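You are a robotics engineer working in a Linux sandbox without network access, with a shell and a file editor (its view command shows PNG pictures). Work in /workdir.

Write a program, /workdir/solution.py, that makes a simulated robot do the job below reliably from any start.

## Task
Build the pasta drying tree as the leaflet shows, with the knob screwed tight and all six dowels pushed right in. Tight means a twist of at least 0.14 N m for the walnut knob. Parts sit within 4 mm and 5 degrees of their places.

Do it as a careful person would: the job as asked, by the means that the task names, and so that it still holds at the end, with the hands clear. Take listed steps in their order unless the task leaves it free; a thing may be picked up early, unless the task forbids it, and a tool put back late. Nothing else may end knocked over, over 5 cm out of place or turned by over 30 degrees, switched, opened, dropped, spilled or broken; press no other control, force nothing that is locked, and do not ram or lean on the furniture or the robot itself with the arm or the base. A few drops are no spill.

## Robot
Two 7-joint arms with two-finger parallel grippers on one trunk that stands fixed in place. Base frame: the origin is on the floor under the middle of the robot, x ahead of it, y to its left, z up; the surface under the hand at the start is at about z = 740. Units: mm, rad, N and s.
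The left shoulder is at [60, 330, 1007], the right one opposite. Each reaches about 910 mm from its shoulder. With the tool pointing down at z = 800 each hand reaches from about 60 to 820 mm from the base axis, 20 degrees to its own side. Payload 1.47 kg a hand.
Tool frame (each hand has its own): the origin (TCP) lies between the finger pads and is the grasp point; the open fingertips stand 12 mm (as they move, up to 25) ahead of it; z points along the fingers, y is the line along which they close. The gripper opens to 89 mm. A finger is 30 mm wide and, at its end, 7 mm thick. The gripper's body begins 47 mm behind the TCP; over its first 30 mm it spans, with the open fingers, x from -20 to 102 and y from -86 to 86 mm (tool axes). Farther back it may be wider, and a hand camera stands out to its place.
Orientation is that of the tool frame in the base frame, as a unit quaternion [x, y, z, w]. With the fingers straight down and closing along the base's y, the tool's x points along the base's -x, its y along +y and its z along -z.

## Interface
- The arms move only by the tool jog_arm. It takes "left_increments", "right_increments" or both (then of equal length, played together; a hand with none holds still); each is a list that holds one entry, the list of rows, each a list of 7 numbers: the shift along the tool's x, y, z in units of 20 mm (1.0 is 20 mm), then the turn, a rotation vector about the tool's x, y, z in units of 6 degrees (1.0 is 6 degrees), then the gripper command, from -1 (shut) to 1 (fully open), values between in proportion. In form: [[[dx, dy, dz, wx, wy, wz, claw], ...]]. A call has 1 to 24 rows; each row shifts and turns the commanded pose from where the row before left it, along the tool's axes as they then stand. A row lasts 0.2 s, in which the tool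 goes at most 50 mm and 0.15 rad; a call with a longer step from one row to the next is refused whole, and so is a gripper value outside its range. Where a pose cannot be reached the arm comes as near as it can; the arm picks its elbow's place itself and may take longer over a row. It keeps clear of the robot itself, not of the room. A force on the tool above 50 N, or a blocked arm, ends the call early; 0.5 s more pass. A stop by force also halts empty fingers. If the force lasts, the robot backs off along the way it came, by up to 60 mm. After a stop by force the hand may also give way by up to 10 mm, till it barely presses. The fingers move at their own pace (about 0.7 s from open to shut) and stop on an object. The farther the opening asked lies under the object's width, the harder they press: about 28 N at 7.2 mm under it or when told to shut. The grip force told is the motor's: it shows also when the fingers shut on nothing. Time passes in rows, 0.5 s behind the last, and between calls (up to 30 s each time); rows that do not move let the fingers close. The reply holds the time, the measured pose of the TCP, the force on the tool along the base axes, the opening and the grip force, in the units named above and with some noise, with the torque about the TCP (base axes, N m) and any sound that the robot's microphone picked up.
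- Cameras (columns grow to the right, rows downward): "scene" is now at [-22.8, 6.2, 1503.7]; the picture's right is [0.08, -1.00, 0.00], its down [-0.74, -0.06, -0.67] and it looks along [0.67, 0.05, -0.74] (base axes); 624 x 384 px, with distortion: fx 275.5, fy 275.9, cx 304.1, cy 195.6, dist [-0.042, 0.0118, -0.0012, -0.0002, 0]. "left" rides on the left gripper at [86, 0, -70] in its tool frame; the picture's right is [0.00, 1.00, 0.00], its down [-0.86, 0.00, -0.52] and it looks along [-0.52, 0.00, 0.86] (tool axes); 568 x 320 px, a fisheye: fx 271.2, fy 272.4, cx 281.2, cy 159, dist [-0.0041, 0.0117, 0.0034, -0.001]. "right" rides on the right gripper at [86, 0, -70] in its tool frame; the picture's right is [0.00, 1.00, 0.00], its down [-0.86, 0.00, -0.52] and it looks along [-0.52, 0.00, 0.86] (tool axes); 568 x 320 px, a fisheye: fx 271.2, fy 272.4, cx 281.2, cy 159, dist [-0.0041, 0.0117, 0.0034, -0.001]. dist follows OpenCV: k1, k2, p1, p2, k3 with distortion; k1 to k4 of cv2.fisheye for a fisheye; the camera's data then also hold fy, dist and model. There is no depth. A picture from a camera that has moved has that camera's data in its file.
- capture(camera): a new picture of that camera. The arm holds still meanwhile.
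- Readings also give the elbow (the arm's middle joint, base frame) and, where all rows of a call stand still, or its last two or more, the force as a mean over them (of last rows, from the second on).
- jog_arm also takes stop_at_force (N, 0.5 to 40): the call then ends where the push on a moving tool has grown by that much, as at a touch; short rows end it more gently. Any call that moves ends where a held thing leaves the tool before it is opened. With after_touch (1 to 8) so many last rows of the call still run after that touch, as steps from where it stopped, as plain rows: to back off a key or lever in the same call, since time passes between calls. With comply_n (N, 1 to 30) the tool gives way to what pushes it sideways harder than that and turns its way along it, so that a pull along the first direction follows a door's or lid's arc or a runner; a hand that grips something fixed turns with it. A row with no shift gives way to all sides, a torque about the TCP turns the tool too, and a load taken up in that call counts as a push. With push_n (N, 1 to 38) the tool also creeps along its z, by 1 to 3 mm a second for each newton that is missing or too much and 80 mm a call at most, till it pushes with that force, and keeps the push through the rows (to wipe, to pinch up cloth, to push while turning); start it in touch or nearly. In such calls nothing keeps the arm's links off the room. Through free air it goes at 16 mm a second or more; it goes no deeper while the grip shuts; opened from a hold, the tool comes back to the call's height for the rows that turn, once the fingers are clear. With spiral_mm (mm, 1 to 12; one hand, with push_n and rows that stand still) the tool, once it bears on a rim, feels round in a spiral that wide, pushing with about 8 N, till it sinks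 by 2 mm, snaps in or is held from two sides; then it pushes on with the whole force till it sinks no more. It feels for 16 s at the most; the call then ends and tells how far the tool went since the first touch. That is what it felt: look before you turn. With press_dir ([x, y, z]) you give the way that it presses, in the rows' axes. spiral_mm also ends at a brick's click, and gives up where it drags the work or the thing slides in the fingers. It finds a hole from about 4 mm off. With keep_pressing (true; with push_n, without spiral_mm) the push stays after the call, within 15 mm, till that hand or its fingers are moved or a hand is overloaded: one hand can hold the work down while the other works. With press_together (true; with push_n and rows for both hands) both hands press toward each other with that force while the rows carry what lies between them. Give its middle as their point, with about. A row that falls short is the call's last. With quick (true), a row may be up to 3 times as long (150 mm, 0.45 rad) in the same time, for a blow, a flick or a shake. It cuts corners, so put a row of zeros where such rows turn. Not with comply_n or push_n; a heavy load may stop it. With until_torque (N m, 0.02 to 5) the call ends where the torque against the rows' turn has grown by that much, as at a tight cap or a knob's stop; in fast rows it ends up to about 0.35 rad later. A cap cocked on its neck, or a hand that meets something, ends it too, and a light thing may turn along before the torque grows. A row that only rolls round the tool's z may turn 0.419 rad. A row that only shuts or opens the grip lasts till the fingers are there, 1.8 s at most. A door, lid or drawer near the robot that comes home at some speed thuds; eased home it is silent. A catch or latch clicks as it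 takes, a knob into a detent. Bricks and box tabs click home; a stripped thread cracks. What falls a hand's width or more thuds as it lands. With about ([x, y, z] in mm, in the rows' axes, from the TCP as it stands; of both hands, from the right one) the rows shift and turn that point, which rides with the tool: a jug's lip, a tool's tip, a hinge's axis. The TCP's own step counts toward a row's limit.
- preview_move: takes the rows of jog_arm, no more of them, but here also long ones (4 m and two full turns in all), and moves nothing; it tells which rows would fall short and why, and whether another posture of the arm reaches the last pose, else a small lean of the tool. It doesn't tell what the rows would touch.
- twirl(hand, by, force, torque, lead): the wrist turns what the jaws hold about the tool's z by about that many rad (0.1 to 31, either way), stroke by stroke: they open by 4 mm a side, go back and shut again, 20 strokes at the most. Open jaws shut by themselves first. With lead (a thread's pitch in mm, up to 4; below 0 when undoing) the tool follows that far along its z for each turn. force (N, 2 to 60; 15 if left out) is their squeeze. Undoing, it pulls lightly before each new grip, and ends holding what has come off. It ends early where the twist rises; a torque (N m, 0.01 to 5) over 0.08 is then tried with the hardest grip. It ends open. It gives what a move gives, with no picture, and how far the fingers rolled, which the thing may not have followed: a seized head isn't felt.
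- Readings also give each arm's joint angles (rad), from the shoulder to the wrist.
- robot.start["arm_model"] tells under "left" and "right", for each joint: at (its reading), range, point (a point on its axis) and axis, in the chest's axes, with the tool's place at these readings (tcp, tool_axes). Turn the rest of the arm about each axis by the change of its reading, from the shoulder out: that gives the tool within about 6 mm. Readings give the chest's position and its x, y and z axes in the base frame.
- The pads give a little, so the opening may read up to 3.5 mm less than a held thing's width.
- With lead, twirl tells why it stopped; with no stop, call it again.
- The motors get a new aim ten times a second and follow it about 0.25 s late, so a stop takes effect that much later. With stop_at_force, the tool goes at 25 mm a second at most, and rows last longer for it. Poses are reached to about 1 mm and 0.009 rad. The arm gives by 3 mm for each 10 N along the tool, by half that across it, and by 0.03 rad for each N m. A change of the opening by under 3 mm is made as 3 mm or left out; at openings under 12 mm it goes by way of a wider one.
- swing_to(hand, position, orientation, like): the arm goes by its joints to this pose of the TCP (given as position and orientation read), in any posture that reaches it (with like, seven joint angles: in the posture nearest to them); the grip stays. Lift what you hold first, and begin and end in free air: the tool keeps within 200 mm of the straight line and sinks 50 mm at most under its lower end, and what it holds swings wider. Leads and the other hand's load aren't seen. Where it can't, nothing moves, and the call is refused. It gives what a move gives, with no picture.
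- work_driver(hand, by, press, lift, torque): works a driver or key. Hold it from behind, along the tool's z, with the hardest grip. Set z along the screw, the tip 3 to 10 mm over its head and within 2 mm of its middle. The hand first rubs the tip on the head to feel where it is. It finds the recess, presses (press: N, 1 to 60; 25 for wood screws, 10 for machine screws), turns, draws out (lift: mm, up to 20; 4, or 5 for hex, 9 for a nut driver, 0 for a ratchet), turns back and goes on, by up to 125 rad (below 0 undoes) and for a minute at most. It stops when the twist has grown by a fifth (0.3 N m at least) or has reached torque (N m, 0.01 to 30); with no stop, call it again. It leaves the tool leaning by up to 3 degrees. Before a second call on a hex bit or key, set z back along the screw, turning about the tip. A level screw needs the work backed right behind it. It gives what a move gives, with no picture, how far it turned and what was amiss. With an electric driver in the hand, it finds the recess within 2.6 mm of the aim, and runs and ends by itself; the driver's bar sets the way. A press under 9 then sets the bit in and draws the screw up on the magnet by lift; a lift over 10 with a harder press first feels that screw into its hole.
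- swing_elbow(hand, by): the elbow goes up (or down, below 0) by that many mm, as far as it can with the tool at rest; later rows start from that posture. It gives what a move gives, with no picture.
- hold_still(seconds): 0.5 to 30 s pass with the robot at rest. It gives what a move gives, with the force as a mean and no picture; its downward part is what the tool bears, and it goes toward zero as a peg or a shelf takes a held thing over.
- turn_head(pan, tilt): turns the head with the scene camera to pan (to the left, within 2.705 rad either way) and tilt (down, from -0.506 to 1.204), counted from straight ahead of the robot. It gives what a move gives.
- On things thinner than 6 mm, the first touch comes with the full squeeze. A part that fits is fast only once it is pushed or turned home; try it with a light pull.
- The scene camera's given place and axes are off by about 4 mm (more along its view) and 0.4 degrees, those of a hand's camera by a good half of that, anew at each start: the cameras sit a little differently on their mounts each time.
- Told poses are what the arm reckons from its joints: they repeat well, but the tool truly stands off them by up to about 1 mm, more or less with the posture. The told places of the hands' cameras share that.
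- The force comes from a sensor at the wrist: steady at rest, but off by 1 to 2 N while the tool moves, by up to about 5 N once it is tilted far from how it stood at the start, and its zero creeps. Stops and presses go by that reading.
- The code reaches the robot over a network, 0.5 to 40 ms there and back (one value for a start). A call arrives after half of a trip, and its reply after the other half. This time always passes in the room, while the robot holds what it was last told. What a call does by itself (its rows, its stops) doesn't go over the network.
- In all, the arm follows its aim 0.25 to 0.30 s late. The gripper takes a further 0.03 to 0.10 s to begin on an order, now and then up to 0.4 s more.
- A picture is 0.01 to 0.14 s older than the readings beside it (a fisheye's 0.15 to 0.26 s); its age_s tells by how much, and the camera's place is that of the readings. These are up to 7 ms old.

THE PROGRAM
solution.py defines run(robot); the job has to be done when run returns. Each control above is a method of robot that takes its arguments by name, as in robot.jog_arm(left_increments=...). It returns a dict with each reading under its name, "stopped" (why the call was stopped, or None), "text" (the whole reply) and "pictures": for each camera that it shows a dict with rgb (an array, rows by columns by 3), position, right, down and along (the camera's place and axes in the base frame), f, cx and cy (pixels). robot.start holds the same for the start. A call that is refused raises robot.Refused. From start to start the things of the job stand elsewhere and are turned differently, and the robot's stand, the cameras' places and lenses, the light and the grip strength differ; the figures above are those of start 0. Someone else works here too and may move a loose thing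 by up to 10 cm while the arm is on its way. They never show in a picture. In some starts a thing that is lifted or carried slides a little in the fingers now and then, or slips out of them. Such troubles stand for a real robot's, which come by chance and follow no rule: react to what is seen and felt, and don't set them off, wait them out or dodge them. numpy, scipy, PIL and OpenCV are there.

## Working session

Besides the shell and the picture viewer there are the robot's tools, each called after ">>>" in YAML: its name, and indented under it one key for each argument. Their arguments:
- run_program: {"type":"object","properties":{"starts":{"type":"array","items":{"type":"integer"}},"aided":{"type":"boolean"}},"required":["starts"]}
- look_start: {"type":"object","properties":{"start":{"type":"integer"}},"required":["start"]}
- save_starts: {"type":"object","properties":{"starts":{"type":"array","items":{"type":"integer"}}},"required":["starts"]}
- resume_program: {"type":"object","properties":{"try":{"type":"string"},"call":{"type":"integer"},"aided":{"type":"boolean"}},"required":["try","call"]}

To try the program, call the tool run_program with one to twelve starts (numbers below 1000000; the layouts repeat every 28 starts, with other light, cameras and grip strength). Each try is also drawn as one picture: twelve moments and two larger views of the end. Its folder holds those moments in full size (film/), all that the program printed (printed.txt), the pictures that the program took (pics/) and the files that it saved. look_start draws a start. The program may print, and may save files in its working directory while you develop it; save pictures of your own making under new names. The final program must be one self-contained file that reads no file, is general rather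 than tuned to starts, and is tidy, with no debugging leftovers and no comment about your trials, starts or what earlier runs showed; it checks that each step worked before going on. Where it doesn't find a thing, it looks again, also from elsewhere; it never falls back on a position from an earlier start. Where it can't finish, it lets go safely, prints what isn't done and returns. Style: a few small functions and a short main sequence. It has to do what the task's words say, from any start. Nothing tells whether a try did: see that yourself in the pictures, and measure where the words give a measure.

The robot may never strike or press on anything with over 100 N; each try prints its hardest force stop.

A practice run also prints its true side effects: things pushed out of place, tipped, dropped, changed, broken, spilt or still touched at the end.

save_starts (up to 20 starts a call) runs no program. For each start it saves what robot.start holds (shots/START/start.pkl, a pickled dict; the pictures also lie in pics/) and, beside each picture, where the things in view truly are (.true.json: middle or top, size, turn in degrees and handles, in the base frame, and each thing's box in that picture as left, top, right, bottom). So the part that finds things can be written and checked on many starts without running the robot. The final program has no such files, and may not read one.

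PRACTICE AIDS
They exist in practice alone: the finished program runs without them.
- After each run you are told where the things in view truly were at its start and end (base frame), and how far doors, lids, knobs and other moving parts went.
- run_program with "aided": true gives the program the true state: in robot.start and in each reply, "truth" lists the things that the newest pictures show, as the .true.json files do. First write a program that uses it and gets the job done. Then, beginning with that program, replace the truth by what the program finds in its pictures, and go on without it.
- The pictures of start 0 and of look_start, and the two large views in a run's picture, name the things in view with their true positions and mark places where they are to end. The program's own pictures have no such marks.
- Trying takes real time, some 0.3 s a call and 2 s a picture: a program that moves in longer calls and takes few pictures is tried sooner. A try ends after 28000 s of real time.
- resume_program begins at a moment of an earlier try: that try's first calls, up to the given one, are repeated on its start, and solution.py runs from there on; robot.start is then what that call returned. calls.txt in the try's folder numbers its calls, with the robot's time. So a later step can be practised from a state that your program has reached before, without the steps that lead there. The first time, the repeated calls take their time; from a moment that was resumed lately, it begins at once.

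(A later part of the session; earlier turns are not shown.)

View /workdir/dev/scenes0.png

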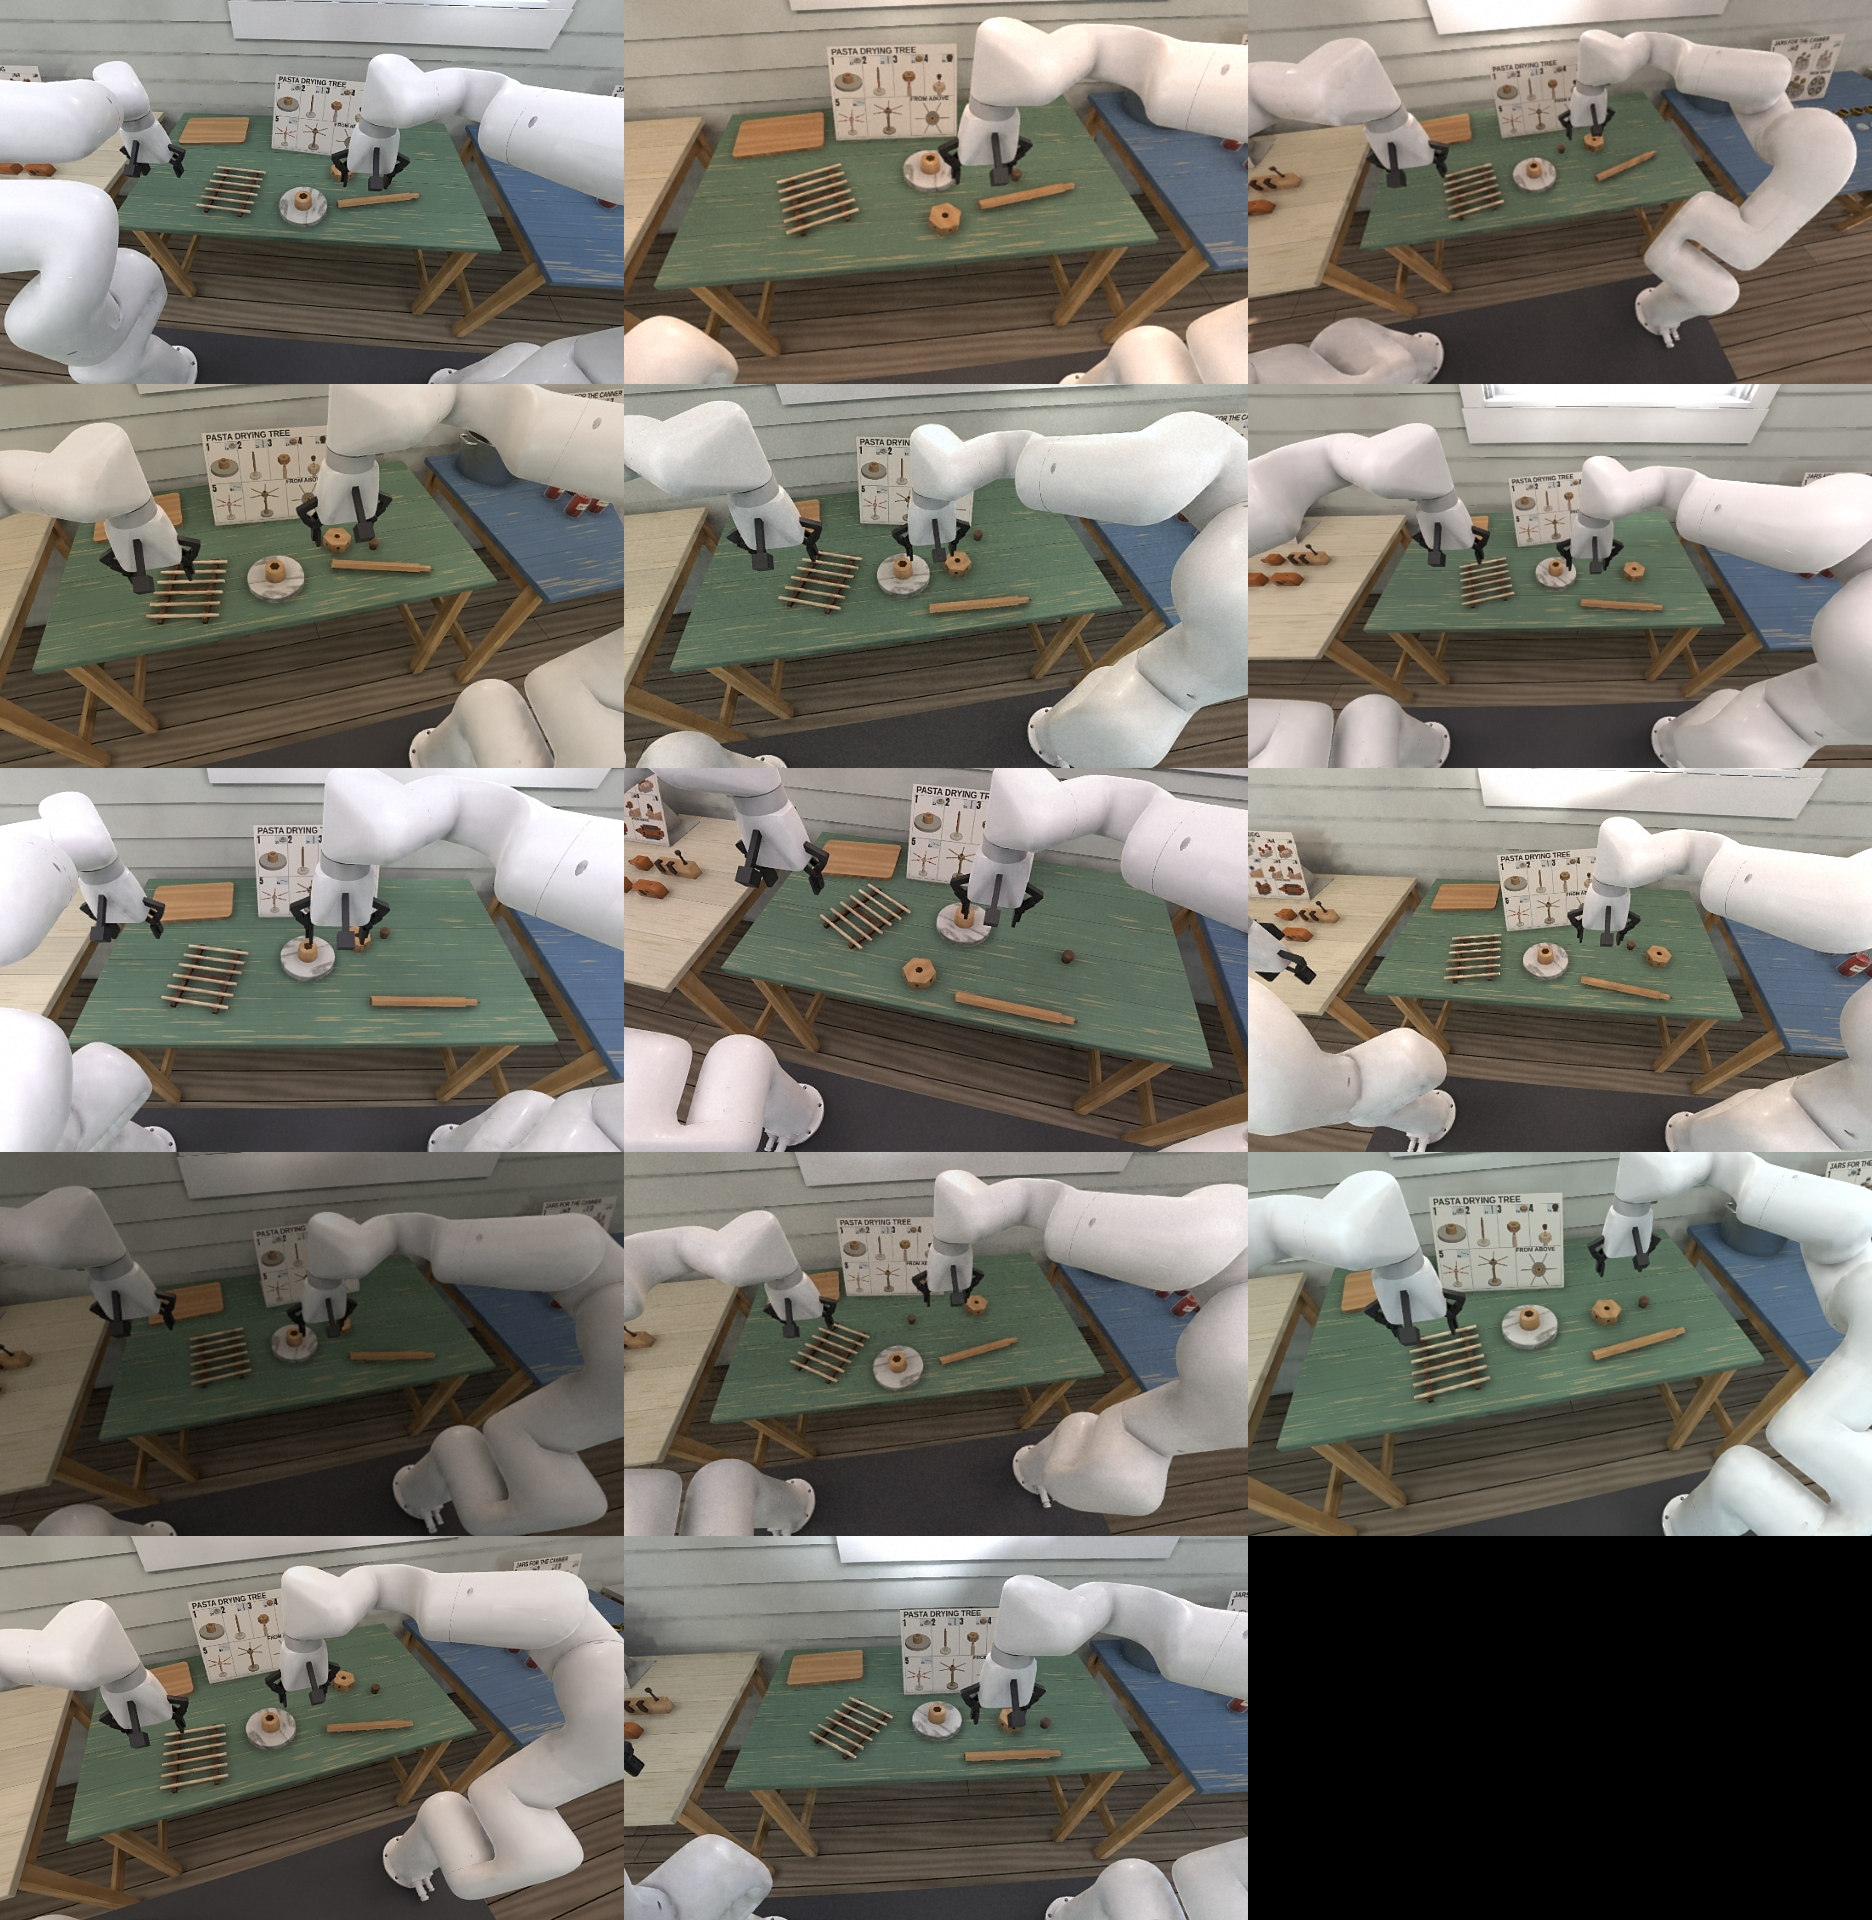

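View /workdir/dev/scenes1.png

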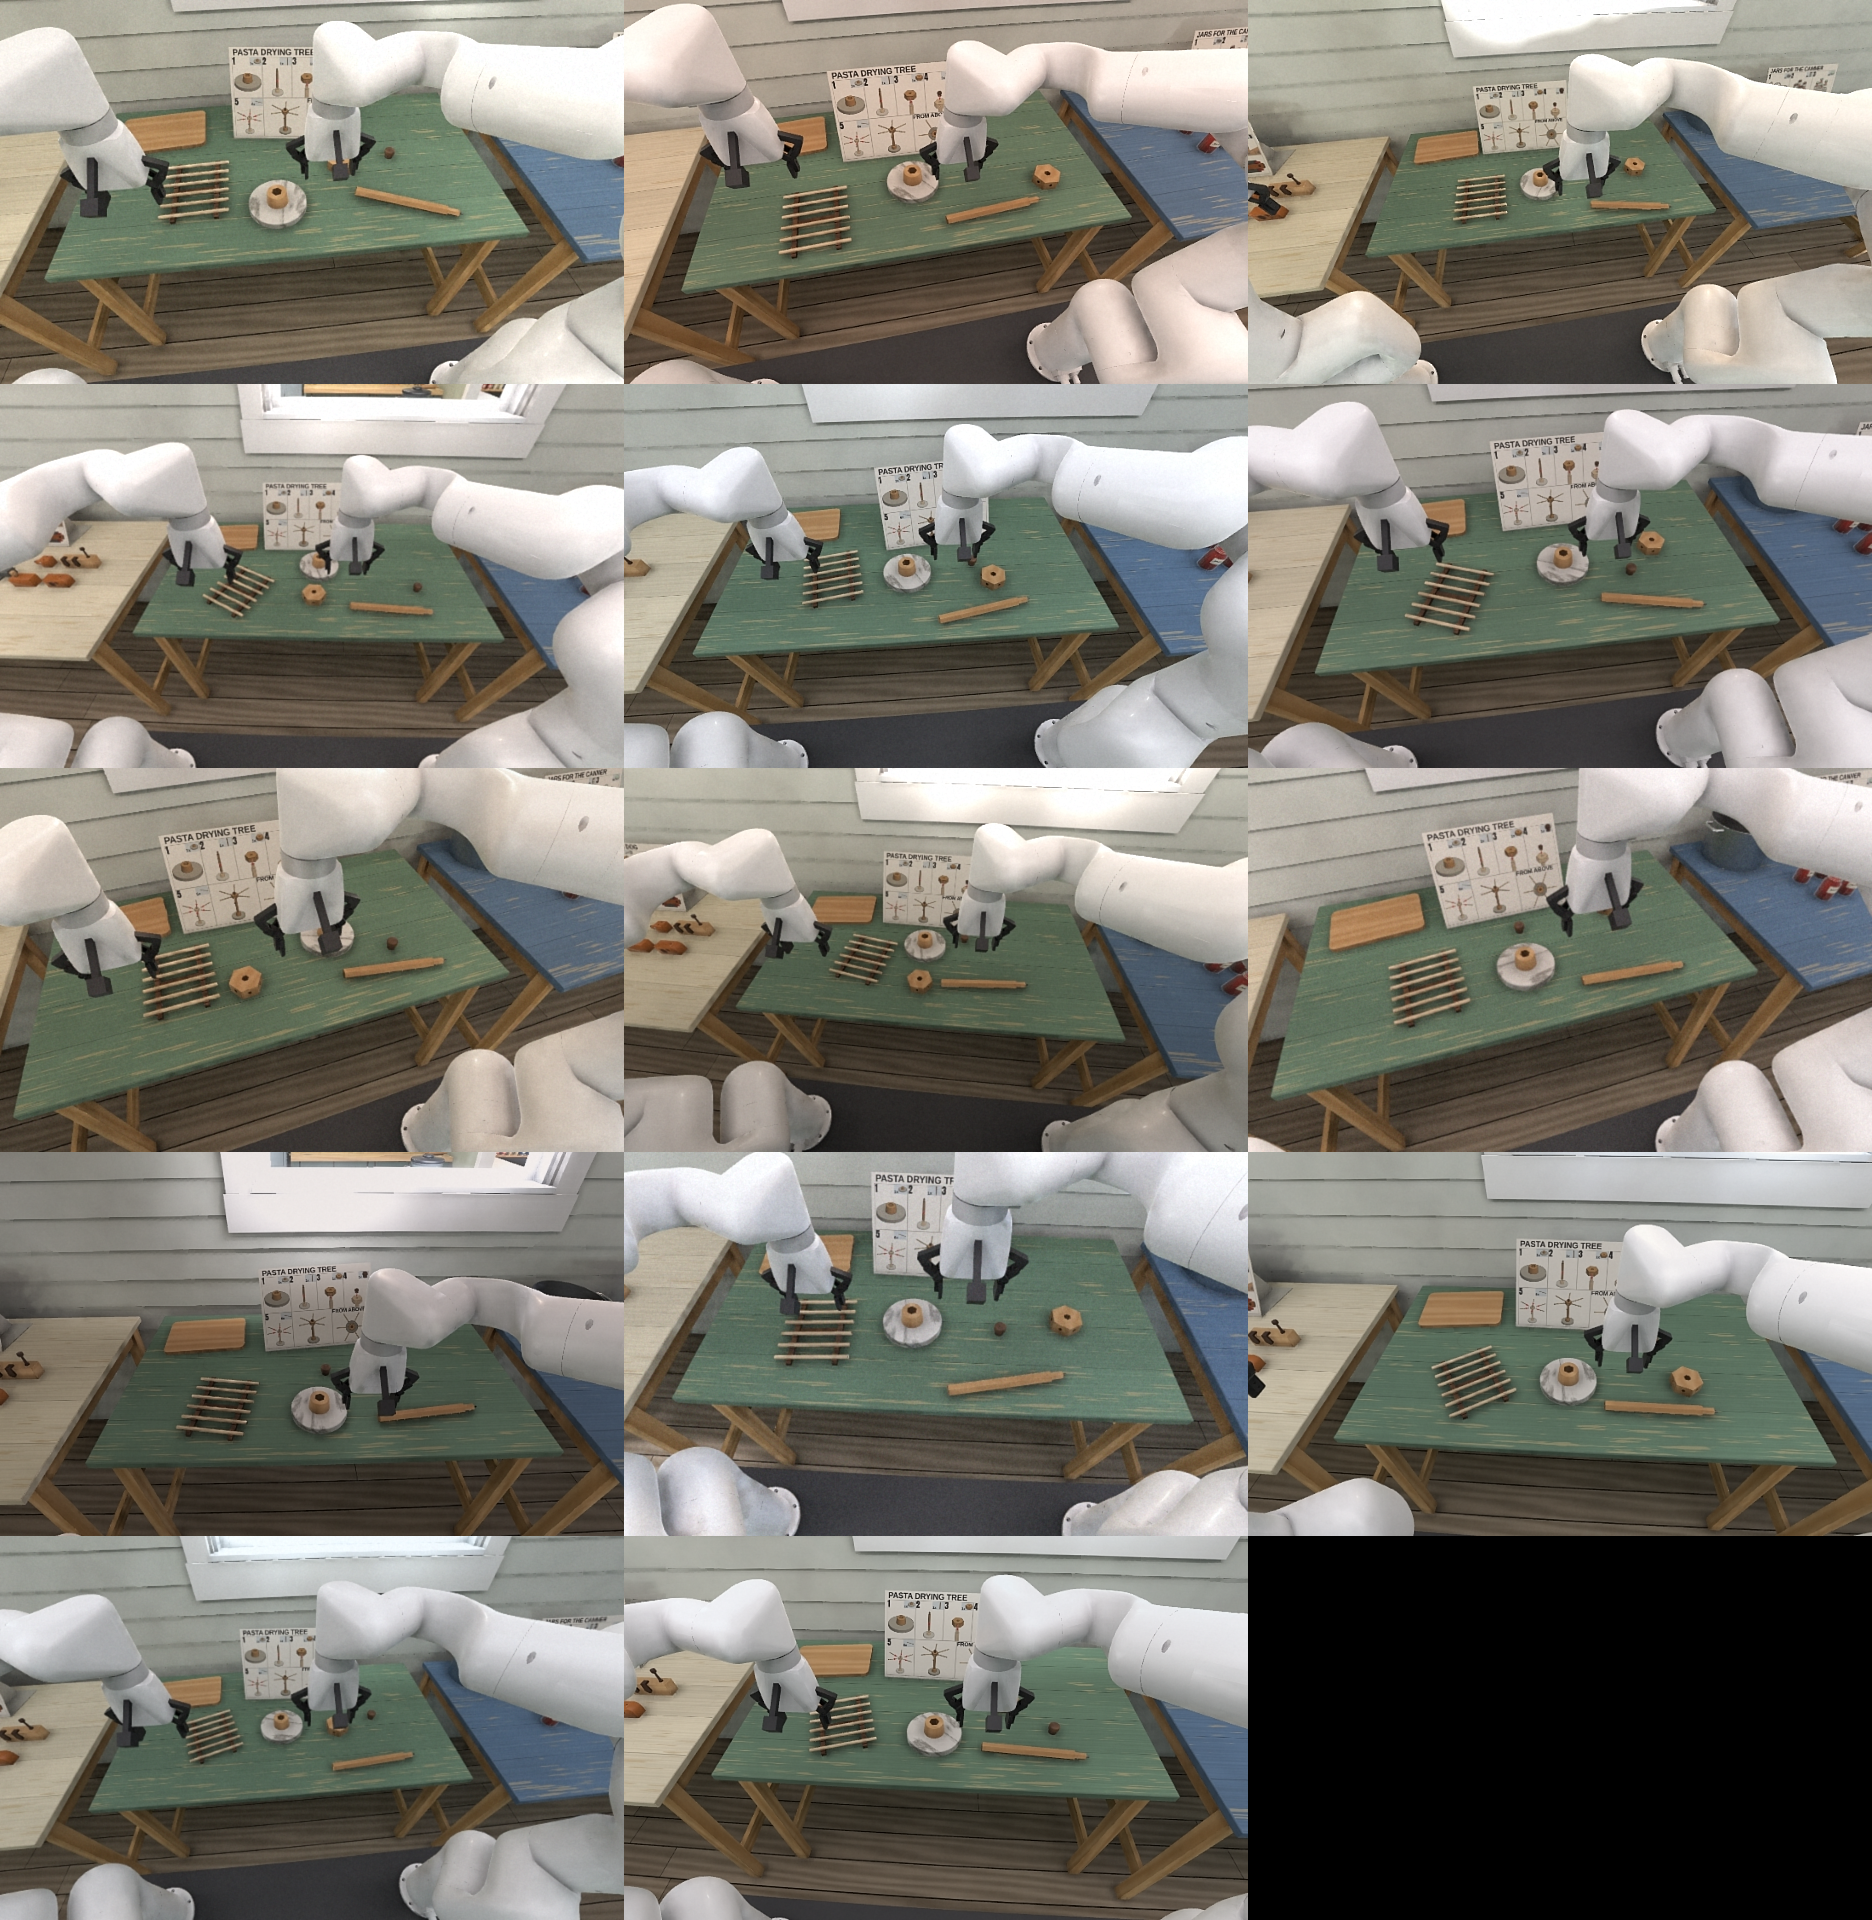

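```bash
cd /workdir; cat > dev/lib0.py <<'E'
import numpy as np, cv2, pickle
from scipy.spatial.transform import Rotation as Rot

def unit(v):
    v=np.asarray(v,float); return v/np.linalg.norm(v)
def frame(z,y):
    z=unit(z); y=np.asarray(y,float); y=unit(y-z*(y@z)); return np.column_stack([np.cross(y,z),y,z])
def rays(pic,uv):
    uv=np.asarray(uv,float).reshape(-1,1,2)
    K=np.array([[pic['f'],0,pic['cx']],[0,pic['fy'],pic['cy']],[0,0,1]])
    if pic['model']=='fisheye': n=cv2.fisheye.undistortPoints(uv,K,np.array(pic['dist'],float))
    else: n=cv2.undistortPoints(uv,K,np.array(pic['dist'],float))
    n=n.reshape(-1,2)
    return n[:,:1]*pic['right']+n[:,1:]*pic['down']+pic['along']
def hit(pic,uv,z):
    d=rays(pic,uv); return pic['position']+d*((z-pic['position'][2])/d[:,2:])
def project(pic,P):
    P=np.asarray(P,float); d=P-pic['position']
    x,y,z=d@pic['right'],d@pic['down'],d@pic['along']
    k=pic['dist']
    if pic['model']=='fisheye':
        r=np.hypot(x,y)+1e-9; t=np.arctan2(r,z); t2=t*t
        s=t*(1+t2*(k[0]+t2*(k[1]+t2*(k[2]+t2*k[3]))))/r; a,b=x*s,y*s
    else:
        x,y=x/z,y/z; r2=x*x+y*y; s=1+r2*(k[0]+r2*(k[1]+r2*k[4]))
        a=x*s+2*k[2]*x*y+k[3]*(r2+2*x*x); b=y*s+k[2]*(r2+2*y*y)+2*k[3]*x*y
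    return np.stack([a*pic['f']+pic['cx'],b*pic['fy']+pic['cy']],-1)
class Arm:
    def __init__(s,robot,side,st):
        s.robot,s.side,s.st=robot,side,st; s.claw=1.0
    @property
    def p(s): return np.array(s.st['r'][s.side+'_position'])
    @property
    def R(s): return Rot.from_quat(s.st['r'][s.side+'_orientation']).as_matrix()
    def jog(s,rows,**kw):
        r=s.robot.jog_arm(**{s.side+'_increments':[[[float(v) for v in r] for r in rows]]},**kw); s.st['r']=r; return r
    def rows(s,p,R,step=40,turn=0.13):
        p0,R0=s.p,s.R
        w=Rot.from_matrix(R0.T@R).as_rotvec()
        n=int(max(1,np.ceil(np.linalg.norm(p-p0)/step),np.ceil(np.linalg.norm(w)/turn)))
        out=[]
        for i in range(n):
            Ri=R0@Rot.from_rotvec(w*i/n).as_matrix()
            out.append([*(Ri.T@(p-p0)/n/20),*(w/n/np.radians(6)),s.claw])
        return out
    def go(s,p,R=None,step=40,turn=0.13,**kw):
        p=np.array(p,float); R=s.R if R is None else R
        rows=s.rows(p,R,step,turn)
        for i in range(0,len(rows),24):
            r=s.jog(rows[i:i+24],**kw)
            if r['stopped']: print('stopped',r['stopped']);break
        print(s.side,'go',p.round(1),'err',(s.p-p).round(1),np.degrees(Rot.from_matrix(s.R.T@R).as_rotvec()).round(2),'q',r[s.side+'_joint angles'])
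        return r
    def swing(s,p,R,like=None):
        kw={} if like is None else {'like':list(map(float,like))}
        r=s.robot.swing_to(hand=s.side,position=list(map(float,p)),orientation=Rot.from_matrix(R).as_quat().tolist(),**kw); s.st['r']=r
        print(s.side,'swing',np.round(p,1),'err',(s.p-p).round(1),'q',r[s.side+'_joint angles'])
        return r
    def grip(s,w):
        s.claw=float(np.clip(2*w/89-1,-1,1)); r=s.jog([[0]*6+[s.claw]])
        print(s.side,'grip',w,r[s.side+'_gripper_width'],r[s.side+'_gripper_force']); return r
    def cap(s):
        r=s.robot.capture(camera=s.side); return r['pictures'][s.side]
CAM=np.array([86,0,-70.]); CAMR=np.column_stack([[0,1,0],[-0.856,0,-0.517],[-0.517,0,0.856]])
def campose(eye,target,right):
    a=unit(np.subtract(target,eye)); r=np.asarray(right,float); r=unit(r-a*(a@r))
    R=np.column_stack([r,np.cross(a,r),a])@CAMR.T
    R=Rot.from_matrix(R).as_matrix()
    return np.asarray(eye)-R@CAM,R
E
python3 -c "
import sys; sys.path.insert(0,'dev')
from lib0 import *
d=pickle.load(open('shots/0/start.pkl','rb'))
p=d['pictures']['scene']
print(hit(p,[[272,148],[330,152],[185,113],[112,228],[500,250],[450,125]],740))
print(project(p,[[920,100,740],[980,100,1000],[1000,100,1000]]))
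p=d['pictures']['right']
print(hit(p,[[243,269],[380,268]],740))
"
cat > dev/e1.py <<'E'
def run(robot):
    st={'r':robot.start}
    R=Arm(robot,'right',st); L=Arm(robot,'left',st)
    r=R.go([450,-105,1060])
    print(r['text']); print(r.keys(), r['pictures'].keys())
    for eye,t in [([720,10,1000],[930,10,870]),([790,90,980],[950,90,920]),([790,-70,980],[950,-70,920]),([760,90,900],[920,90,810]),([760,-70,900],[920,-70,810])]:
        p,Q=campose(eye,t,[0,1,0])
        print(p,Q[:,2])
        R.go(p,Q); R.cap()
    r=robot.capture(camera='scene'); print(r['text']); print(r.keys())
E
cat dev/lib0.py dev/e1.py > solution.py; python3 -c "
import sys; sys.path.insert(0,'dev')
from lib0 import *
for eye,t in [([720,10,1000],[930,10,870]),([790,90,980],[950,90,920]),([790,-70,980],[950,-70,920]),([760,90,900],[920,90,810]),([760,-70,900],[920,-70,810])]:
  for s in (1,-1):
    p,Q=campose(eye,t,[0,s,0]); print(s,p.round(),Q[:,2].round(2),Q[:,0].round(2))
"
```

```text
[[ 928.7194797   221.21694265  740.        ]
 [ 920.65209518  -34.06893315  740.        ]
 [1180.43395011  714.11270125  740.        ]
 [ 459.79391962  702.7324693   740.        ]
 [ 472.68360893 -588.17059339  740.        ]
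 [1176.42526297 -619.9963286   740.        ]]
[[299.21311466 150.54429694]
 [299.71722732  86.98470528]
 [300.16862588  84.52795565]]
[[ 878.36500821 -191.73759115  740.        ]
 [ 891.27713488  132.60668417  740.        ]]
1 [828.  10. 977.] [ 0.46  0.   -0.89] [-0.89  0.   -0.46]
-1 [789.  10. 913.] [ 1.    0.   -0.01] [0.01 0.   1.  ]
1 [901.  90. 978.] [ 0.62  0.   -0.78] [-0.78  0.   -0.62]
-1 [875.  90. 908.] [0.98 0.   0.18] [-0.18  0.    0.98]
1 [901. -70. 978.] [ 0.62  0.   -0.78] [-0.78  0.   -0.62]
-1 [875. -70. 908.] [0.98 0.   0.18] [-0.18  0.    0.98]
1 [869.  90. 881.] [ 0.49  0.   -0.87] [-0.87  0.   -0.49]
-1 [833.  90. 816.] [1.   0.   0.03] [-0.03  0.    1.  ]
1 [869. -70. 881.] [ 0.49  0.   -0.87] [-0.87  0.   -0.49]
-1 [833. -70. 816.] [1.   0.   0.03] [-0.03  0.    1.  ]
```

```bash
cd /workdir; cat > dev/e1.py <<'E'
def run(robot):
    st={'r':robot.start}
    R=Arm(robot,'right',st); L=Arm(robot,'left',st)
    r=R.go([450,-105,1060])
    print(r['text']); print(r.keys(), r['pictures'].keys())
    for eye,t in [([700,30,1020],[950,30,930]),([770,100,1000],[980,100,930]),([770,-30,1000],[980,-30,930]),([750,-30,930],[940,-30,820]),([750,100,930],[940,100,820])]:
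        p,Q=campose(eye,t,[0,1,0])
        print(p,Q[:,2])
        R.go(p,Q); R.cap()
    r=robot.capture(camera='scene'); print(r['text']); print(r.keys())
E
cat dev/lib0.py dev/e1.py > solution.py
```

```text
(no output)
```

>>> run_program:
  starts: [0]
  aided: true

```text
start 0: the program ran to its end; ended at 7 s after 12 calls; force stops 0; side effects: none; picture: runs/003_start0/film.png
truly, at the start (base frame, mm): marble foot middle [598.0, 57.0, 772.0], turned -100.0 degrees; beech post middle [647.0, -217.0, 753.0], turned 102.0 degrees; six-sided hub middle [780.0, -83.0, 758.0], turned 51.0 degrees; birch dowel middle [562.0, 335.0, 757.0], turned -5.0 degrees; birch dowel middle [602.0, 332.0, 757.0], turned -5.0 degrees; birch dowel middle [642.0, 328.0, 757.0], turned -5.0 degrees; birch dowel middle [683.0, 325.0, 757.0], turned 175.0 degrees; birch dowel middle [721.0, 321.0, 757.0], turned -5.0 degrees; birch dowel middle [761.0, 318.0, 757.0], turned -5.0 degrees; walnut knob middle [734.0, -250.0, 758.0], turned -46.0 degrees; dowel rest middle [662.0, 326.0, 748.0], turned -95.0 degrees
truly, at the end (base frame, mm): marble foot middle [598.0, 57.0, 772.0], turned -100.0 degrees; beech post middle [647.0, -217.0, 753.0], turned 102.0 degrees; six-sided hub middle [780.0, -83.0, 758.0], turned 51.0 degrees; birch dowel middle [562.0, 335.0, 757.0], turned -5.0 degrees; birch dowel middle [602.0, 332.0, 757.0], turned -5.0 degrees; birch dowel middle [642.0, 328.0, 757.0], turned -5.0 degrees; birch dowel middle [683.0, 325.0, 757.0], turned 175.0 degrees; birch dowel middle [721.0, 321.0, 757.0], turned -5.0 degrees; birch dowel middle [761.0, 318.0, 757.0], turned -5.0 degrees; walnut knob middle [734.0, -250.0, 758.0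], turned -46.0 degrees; pasta drying tree leaflet middle [993.0, 3.0, 873.0], turned -97.0 degrees; dowel rest middle [662.0, 326.0, 748.0], turned -95.0 degrees
0.] err [ 0.1  0.  -0.5] [0. 0. 0.] q [0.538, -0.099, -0.012, 1.885, -0.002, 1.356, -2.618]
clock: 0.8
left_position: [493.0, 433.5, 994.4]
left_orientation: [0.0, 1.0, 0.0, 0.0]
left_wrist_force: [0.0, 0.2, 0.0]
left_moment: [-0.02, 0.0, -0.01]
left_gripper_width: 88.8
left_gripper_force: 0.0
left_joint angles: [-1.494, -0.271, 1.157, 2.063, 0.265, 1.203, 2.691]
left_elbow: [103.2, 268.9, 1295.1]
right_position: [450.1, -105.0, 1059.5]
right_orientation: [0.0, 1.0, 0.0, 0.0]
right_wrist_force: [0.1, -0.4, -0.4]
right_moment: [0.06, 0.01, 0.0]
right_gripper_width: 88.8
right_gripper_force: 0.1
right_joint angles: [0.538, -0.099, -0.012, 1.885, -0.002, 1.356, -2.618]
right_elbow: [80.0, -319.0, 1304.1]
right joints allow a turn about the tool's z of: [5.585, -0.349]
chest position: [0.1, -0.0, 1007.0]
chest axes: [[1.0, 0.0, 0.0], [0.0, 1.0, 0.0], [0.0, 0.0, 1.0]]
head pan, tilt: [0.077, 0.841]
dict_keys(['stopped', 'text', 'clock', 'left_position', 'left_orientation', 'left_wrist_force', 'left_moment', 'left_gripper_width', 'left_gripper_force', 'left_joint angles', 'left_elbow', 'right_position', 'right_orientation', 'right_wrist_force', 'right_moment', 'right_gripper_width', 'right_gripper_force', 'right_joint angles', 'right_elbow', "right joints allow a turn about the tool's z of", 'chest position', 'chest axes', 'head pan, tilt', 'truth', 'pictures']) dict_keys([])
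[ 810.88723856   30.         1019.85743852] [ 0.63027378  0.         -0.77637295]
right go [ 810.9   30.  1019.9] err [-7.3 -0.9  3.3] [ 0.03 -0.43 -0.25] q [0.538, 1.148, -0.063, 0.365, -0.304, 1.049, -2.536]
[ 880.85921466  100.         1002.49690323] [ 0.64857504  0.         -0.76115072]
right go [ 880.9  100.  1002.5] err [-76.2 -72.   18.5] [-0.04 -1.79 -0.11] q [0.538, 1.148, -0.065, 0.37, -0.304, 1.047, -2.534]
[ 880.85921466  -30.         1002.49690323] [ 0.64857504  0.         -0.76115072]
right go [ 880.9  -30.  1002.5] err [-73.7  55.3  17.6] [ 0.33 -1.75  0.24] q [0.531, 1.176, -0.066, 0.321, -0.288, 1.058, -2.559]
[859.08534643 -30.         910.09052504] [ 0.48176313  0.         -0.87630148]
right go [859.1 -30.  910.1] err [-48.9  50.  100.5] [0.03 9.23 0.11] q [0.525, 1.15, -0.079, 0.393, -0.276, 1.026, -2.557]
[859.08534643 100.         910.09052504] [ 0.48176313  0.         -0.87630148]
right go [859.1 100.  910.1] err [-49.3 -78.7  99.1] [0.06 9.23 0.22] q [0.527, 1.164, -0.08, 0.37, -0.274, 1.033, -2.557]
taken
dict_keys(['stopped', 'text', 'taken', 'truth', 'pictures'])
```

```bash
cd /workdir; ls -R runs/003_start0; cat runs/003_start0/calls.txt; python3 -c "
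from PIL import Image
import glob
f=sorted(glob.glob('runs/003_start0/pics/*right.png'))
print(f)
im=Image.open(f[1]).rotate(180); im.resize((1704,960),Image.LANCZOS).save('dev/a.png')
"
```

```text
runs/003_start0:
calls.txt
film
film.png
pics
printed.txt
solution.py

runs/003_start0/film:
00_0s.png
01_0s.png
02_5s.png
03_5s.png
04_5s.png
05_5s.png
06_7s.png
07_7s.png
08_7s.png
09_7s.png
10_7s.png
11_7s.png

runs/003_start0/pics:
000_left.json
000_left.png
000_right.json
000_right.png
000_scene.json
000_scene.png
003_right.json
003_right.png
005_right.json
005_right.png
007_right.json
007_right.png
010_right.json
010_right.png
012_right.json
012_right.png
013_scene.json
013_scene.png
1 0.8 s jog_arm
2 3.4 s jog_arm
3 3.4 s capture
4 4.2 s jog_arm
5 4.2 s capture
6 5.0 s jog_arm
7 5.0 s capture
8 6.5 s jog_arm
9 6.5 s capture
10 7.3 s jog_arm
11 7.3 s capture
12 7.4 s capture
['runs/003_start0/pics/000_right.png', 'runs/003_start0/pics/003_right.png', 'runs/003_start0/pics/005_right.png', 'runs/003_start0/pics/007_right.png', 'runs/003_start0/pics/010_right.png', 'runs/003_start0/pics/012_right.png']
```

View /workdir/dev/a.png

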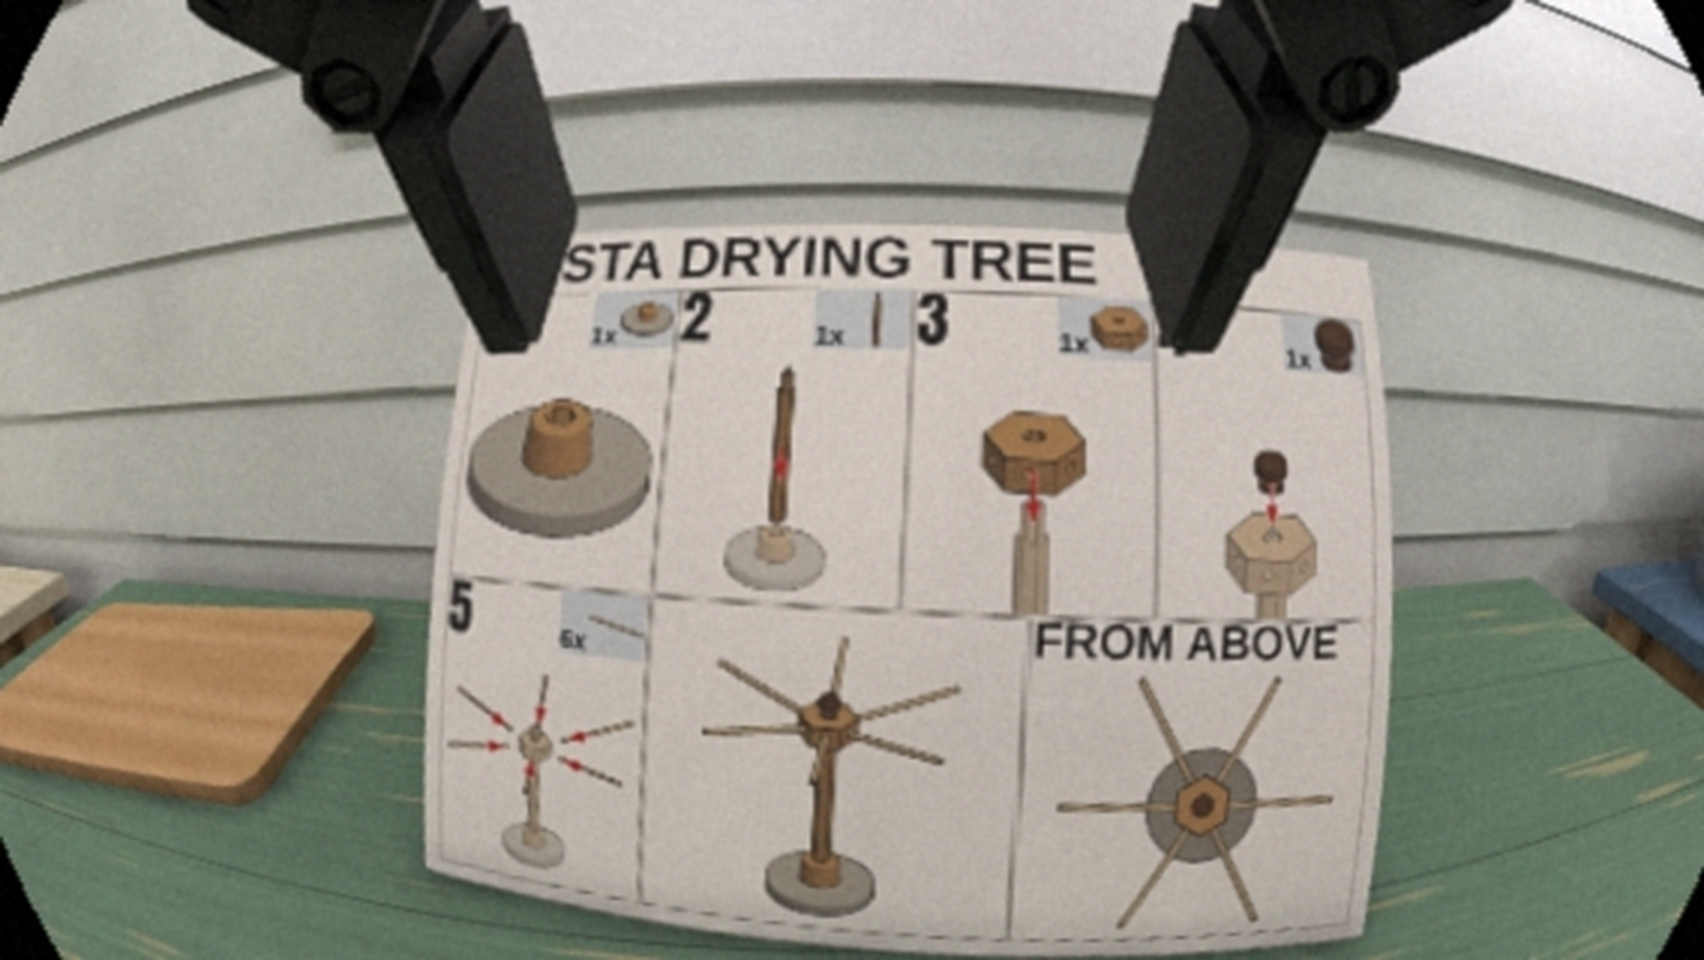

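View /workdir/runs/003_start0/film.png

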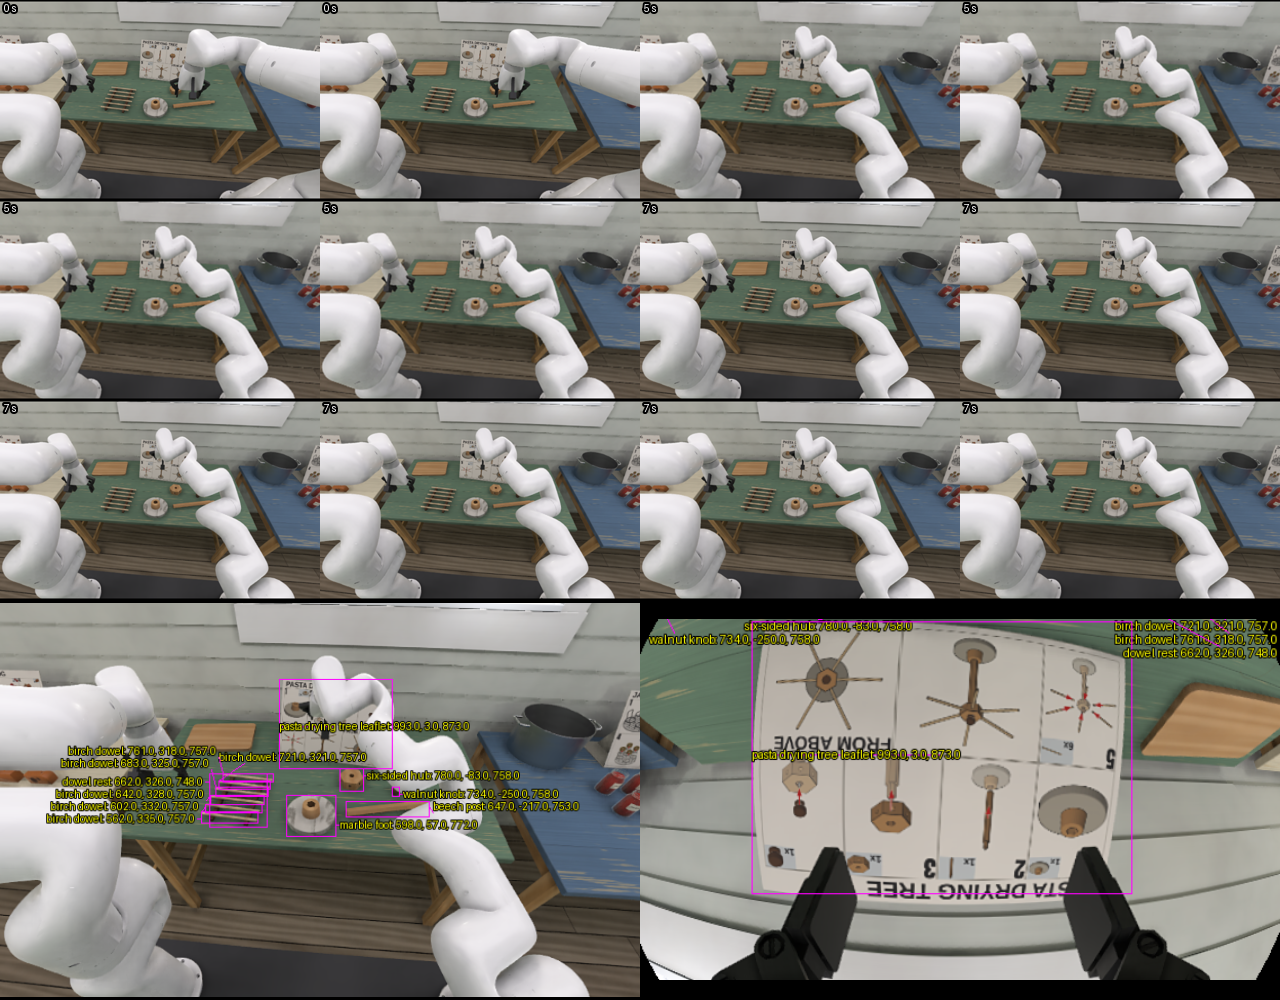

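```bash
cd /workdir; cat > dev/e2.py <<'E'
def run(robot):
    st={'r':robot.start}
    R=Arm(robot,'right',st); L=Arm(robot,'left',st)
    def look(A,t,d,el,az,name):
        # camera at distance d from the target, looking down by el, heading az
        el,az=np.radians(el),np.radians(az)
        a=np.array([np.cos(el)*np.cos(az),np.cos(el)*np.sin(az),-np.sin(el)])
        p,Q=campose(np.array(t)-a*d,t,[-np.sin(az),np.cos(az),0])
        print(name,p.round(),Q[:,2].round(2))
        A.go(A.p*[1,1,0]+[0,0,max(A.p[2],900)])
        A.go(p*[1,1,0]+[0,0,max(p[2],900)],Q)
        A.go(p,Q); pic=A.cap()
        pickle.dump((pic,robot.capture.__name__ if 0 else None),open(name+'.pkl','wb'))
        return pic
    look(R,[598,57,804],130,75,30,'foot_top')
    look(R,[598,57,790],160,40,30,'foot_side')
    look(R,[780,-83,776],135,65,20,'hub_top')
    look(R,[780,-83,758],170,35,20,'hub_side')
    look(R,[734,-250,758],150,35,0,'knob_side')
    look(R,[734,-250,770],130,70,0,'knob_top')
    look(R,[678,-360,753],130,65,12,'post_tip')
    look(R,[678,-360,753],150,40,70,'post_tip_end')
    look(R,[616,-70,753],135,65,12,'post_bottom')
    look(L,[553,235,757],130,65,-5,'dowel_end')
    look(L,[571,435,757],130,65,-5,'dowel_end2')
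    look(L,[600,332,757],220,50,-5,'dowels')
    L.go([600,330,950])
    p,Q=campose([800,100,930],[1000,60,900],[0,-1,0])
    print(p,Q)
E
cat dev/lib0.py dev/e2.py > solution.py
```

```text
(no output)
```

>>> run_program:
  starts: [0]
  aided: true

```text
start 0: the program ran to its end; ended at 46 s after 49 calls; force stops 0; side effects: none; picture: runs/004_start0/film.png
truly, at the start (base frame, mm): marble foot middle [598.0, 57.0, 772.0], turned -100.0 degrees; beech post middle [647.0, -217.0, 753.0], turned 102.0 degrees; six-sided hub middle [780.0, -83.0, 758.0], turned 51.0 degrees; birch dowel middle [562.0, 335.0, 757.0], turned -5.0 degrees; birch dowel middle [602.0, 332.0, 757.0], turned -5.0 degrees; birch dowel middle [642.0, 328.0, 757.0], turned -5.0 degrees; birch dowel middle [683.0, 325.0, 757.0], turned 175.0 degrees; birch dowel middle [721.0, 321.0, 757.0], turned -5.0 degrees; birch dowel middle [761.0, 318.0, 757.0], turned -5.0 degrees; walnut knob middle [734.0, -250.0, 758.0], turned -46.0 degrees; dowel rest middle [662.0, 326.0, 748.0], turned -95.0 degrees
truly, at the end (base frame, mm): marble foot middle [598.0, 57.0, 772.0], turned -100.0 degrees; beech post middle [577.0, -211.0, 753.0], turned 112.0 degrees; six-sided hub middle [780.0, -83.0, 758.0], turned 51.0 degrees; birch dowel middle [562.0, 335.0, 757.0], turned -5.0 degrees; birch dowel middle [602.0, 332.0, 757.0], turned -5.0 degrees; birch dowel middle [642.0, 328.0, 757.0], turned -5.0 degrees; birch dowel middle [683.0, 325.0, 757.0], turned 175.0 degrees; birch dowel middle [721.0, 321.0, 757.0], turned -5.0 degrees; birch dowel middle [761.0, 318.0, 757.0], turned -5.0 degrees; walnut knob middle [734.0, -250.0, 758.0], turned -46.0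 degrees; dowel rest middle [662.0, 326.0, 748.0], turned -95.0 degrees; pasta drying tree leaflet middle [993.0, 3.0, 873.0], turned -97.0 degrees
81, 0.969, 1.058, -0.747, 1.539, -3.063]
right go [ 700.6 -355.2  792. ] err [ 0.9 -2.7 -0.1] [-0.59 -0.04 -0.54] q [-0.532, 1.084, 0.883, 1.19, -0.81, 1.325, -3.005]
post_tip_end [ 674. -370.  811.] [ 0.11  0.3  -0.95]
right go [ 701.5 -357.9  900. ] err [-0.7 -1.2 -1. ] [ 0.12  0.01 -0.11] q [-0.52, 0.972, 0.956, 1.068, -0.75, 1.532, -3.053]
right go [ 674.3 -370.2  900. ] err [21.1  7.5 -0.5] [ -5.41 -18.21 -46.63] q [-0.735, 1.468, 1.838, 1.199, -1.534, 1.874, -3.058]
right go [ 674.3 -370.2  811. ] err [20.9  8.1 88.4] [ -5.42 -18.38 -46.52] q [-0.731, 1.464, 1.834, 1.197, -1.531, 1.876, -3.058]
post_bottom [637. -66. 797.] [-0.1  -0.02 -0.99]
right go [ 695.2 -362.1  900. ] err [ 0.   0.  -0.6] [0. 0. 0.] q [-0.731, 1.464, 1.834, 1.197, -1.531, 1.876, -3.058]
right go [636.5 -65.6 900. ] err [-0.4 -0.1  1.4] [ 0.18 -0.07  0.2 ] q [-0.19, 1.421, 1.787, 1.075, -1.464, 1.913, -2.426]
right go [636.5 -65.6 796.6] err [ 0.6 -0.3  0. ] [ 0.09 -0.09 -0.27] q [-0.251, 1.58, 1.702, 1.197, -1.552, 1.768, -2.393]
dowel_end [576. 233. 796.] [-0.11  0.01 -0.99]
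left go [493.1 433.6 994.8] err [0. 0. 0.] [0. 0. 0.] q [-1.494, -0.267, 1.157, 2.061, 0.264, 1.203, 2.695]
left go [576. 233. 900.] err [0.4 0.3 0.3] [ 0.06 -0.07  0.3 ] q [-2.068, -0.59, 2.054, 1.77, 0.538, 1.244, 2.875]
left go [576. 233. 796.] err [-0.7  0.1 -0.6] [-0.03  0.05 -0.16] q [-2.15, -0.738, 2.197, 1.857, 0.693, 1.042, 2.779]
dowel_end2 [594. 433. 796.] [-0.11  0.01 -0.99]
left go [575.3 233.1 900. ] err [-0.4 -0.2  0.4] [0.01 0.11 0.  ] q [-2.059, -0.583, 2.049, 1.78, 0.538, 1.236, 2.866]
left go [594. 433. 900.] err [ 1.5 -0.4  0. ] [-0.25 -0.06 -0.41] q [-2.489, -0.658, 2.077, 1.677, 0.55, 1.272, 2.501]
left go [594. 433. 796.] err [-1.2  1.3 -0.4] [-0.18 -0.29  0.29] q [-2.548, -0.801, 2.197, 1.768, 0.686, 1.073, 2.44]
dowels [555. 336. 870.] [ 0.15 -0.01 -0.99]
left go [592.8 434.3 900. ] err [-0.3 -1.5  1. ] [0.01 0.23 0.  ] q [-2.477, -0.653, 2.065, 1.689, 0.548, 1.269, 2.51]
left go [554.5 336.  900. ] err [-0.1  1.2 -1.3] [0.41 0.18 0.14] q [-1.82, -0.326, 1.751, 2.201, 0.485, 0.773, 2.691]
left go [554.5 336.  869.6] err [ 0.1 -1.3 -0.4] [-0.33 -0.24 -0.26] q [-1.946, -0.375, 1.89, 2.213, 0.578, 0.735, 2.62]
left go [600. 330. 950.] err [-0.2  0.3  0.2] [ 0.11 -0.12 -0.01] q [-2.014, -0.398, 1.874, 1.937, 0.497, 0.981, 2.702]
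[895.71242826  79.74717027 877.7989084 ] [[-0.37457956 -0.19188184  0.90712266]
 [ 0.10031148 -0.98099589 -0.16608632]
 [ 0.92175255  0.02878228  0.38670896]]
```

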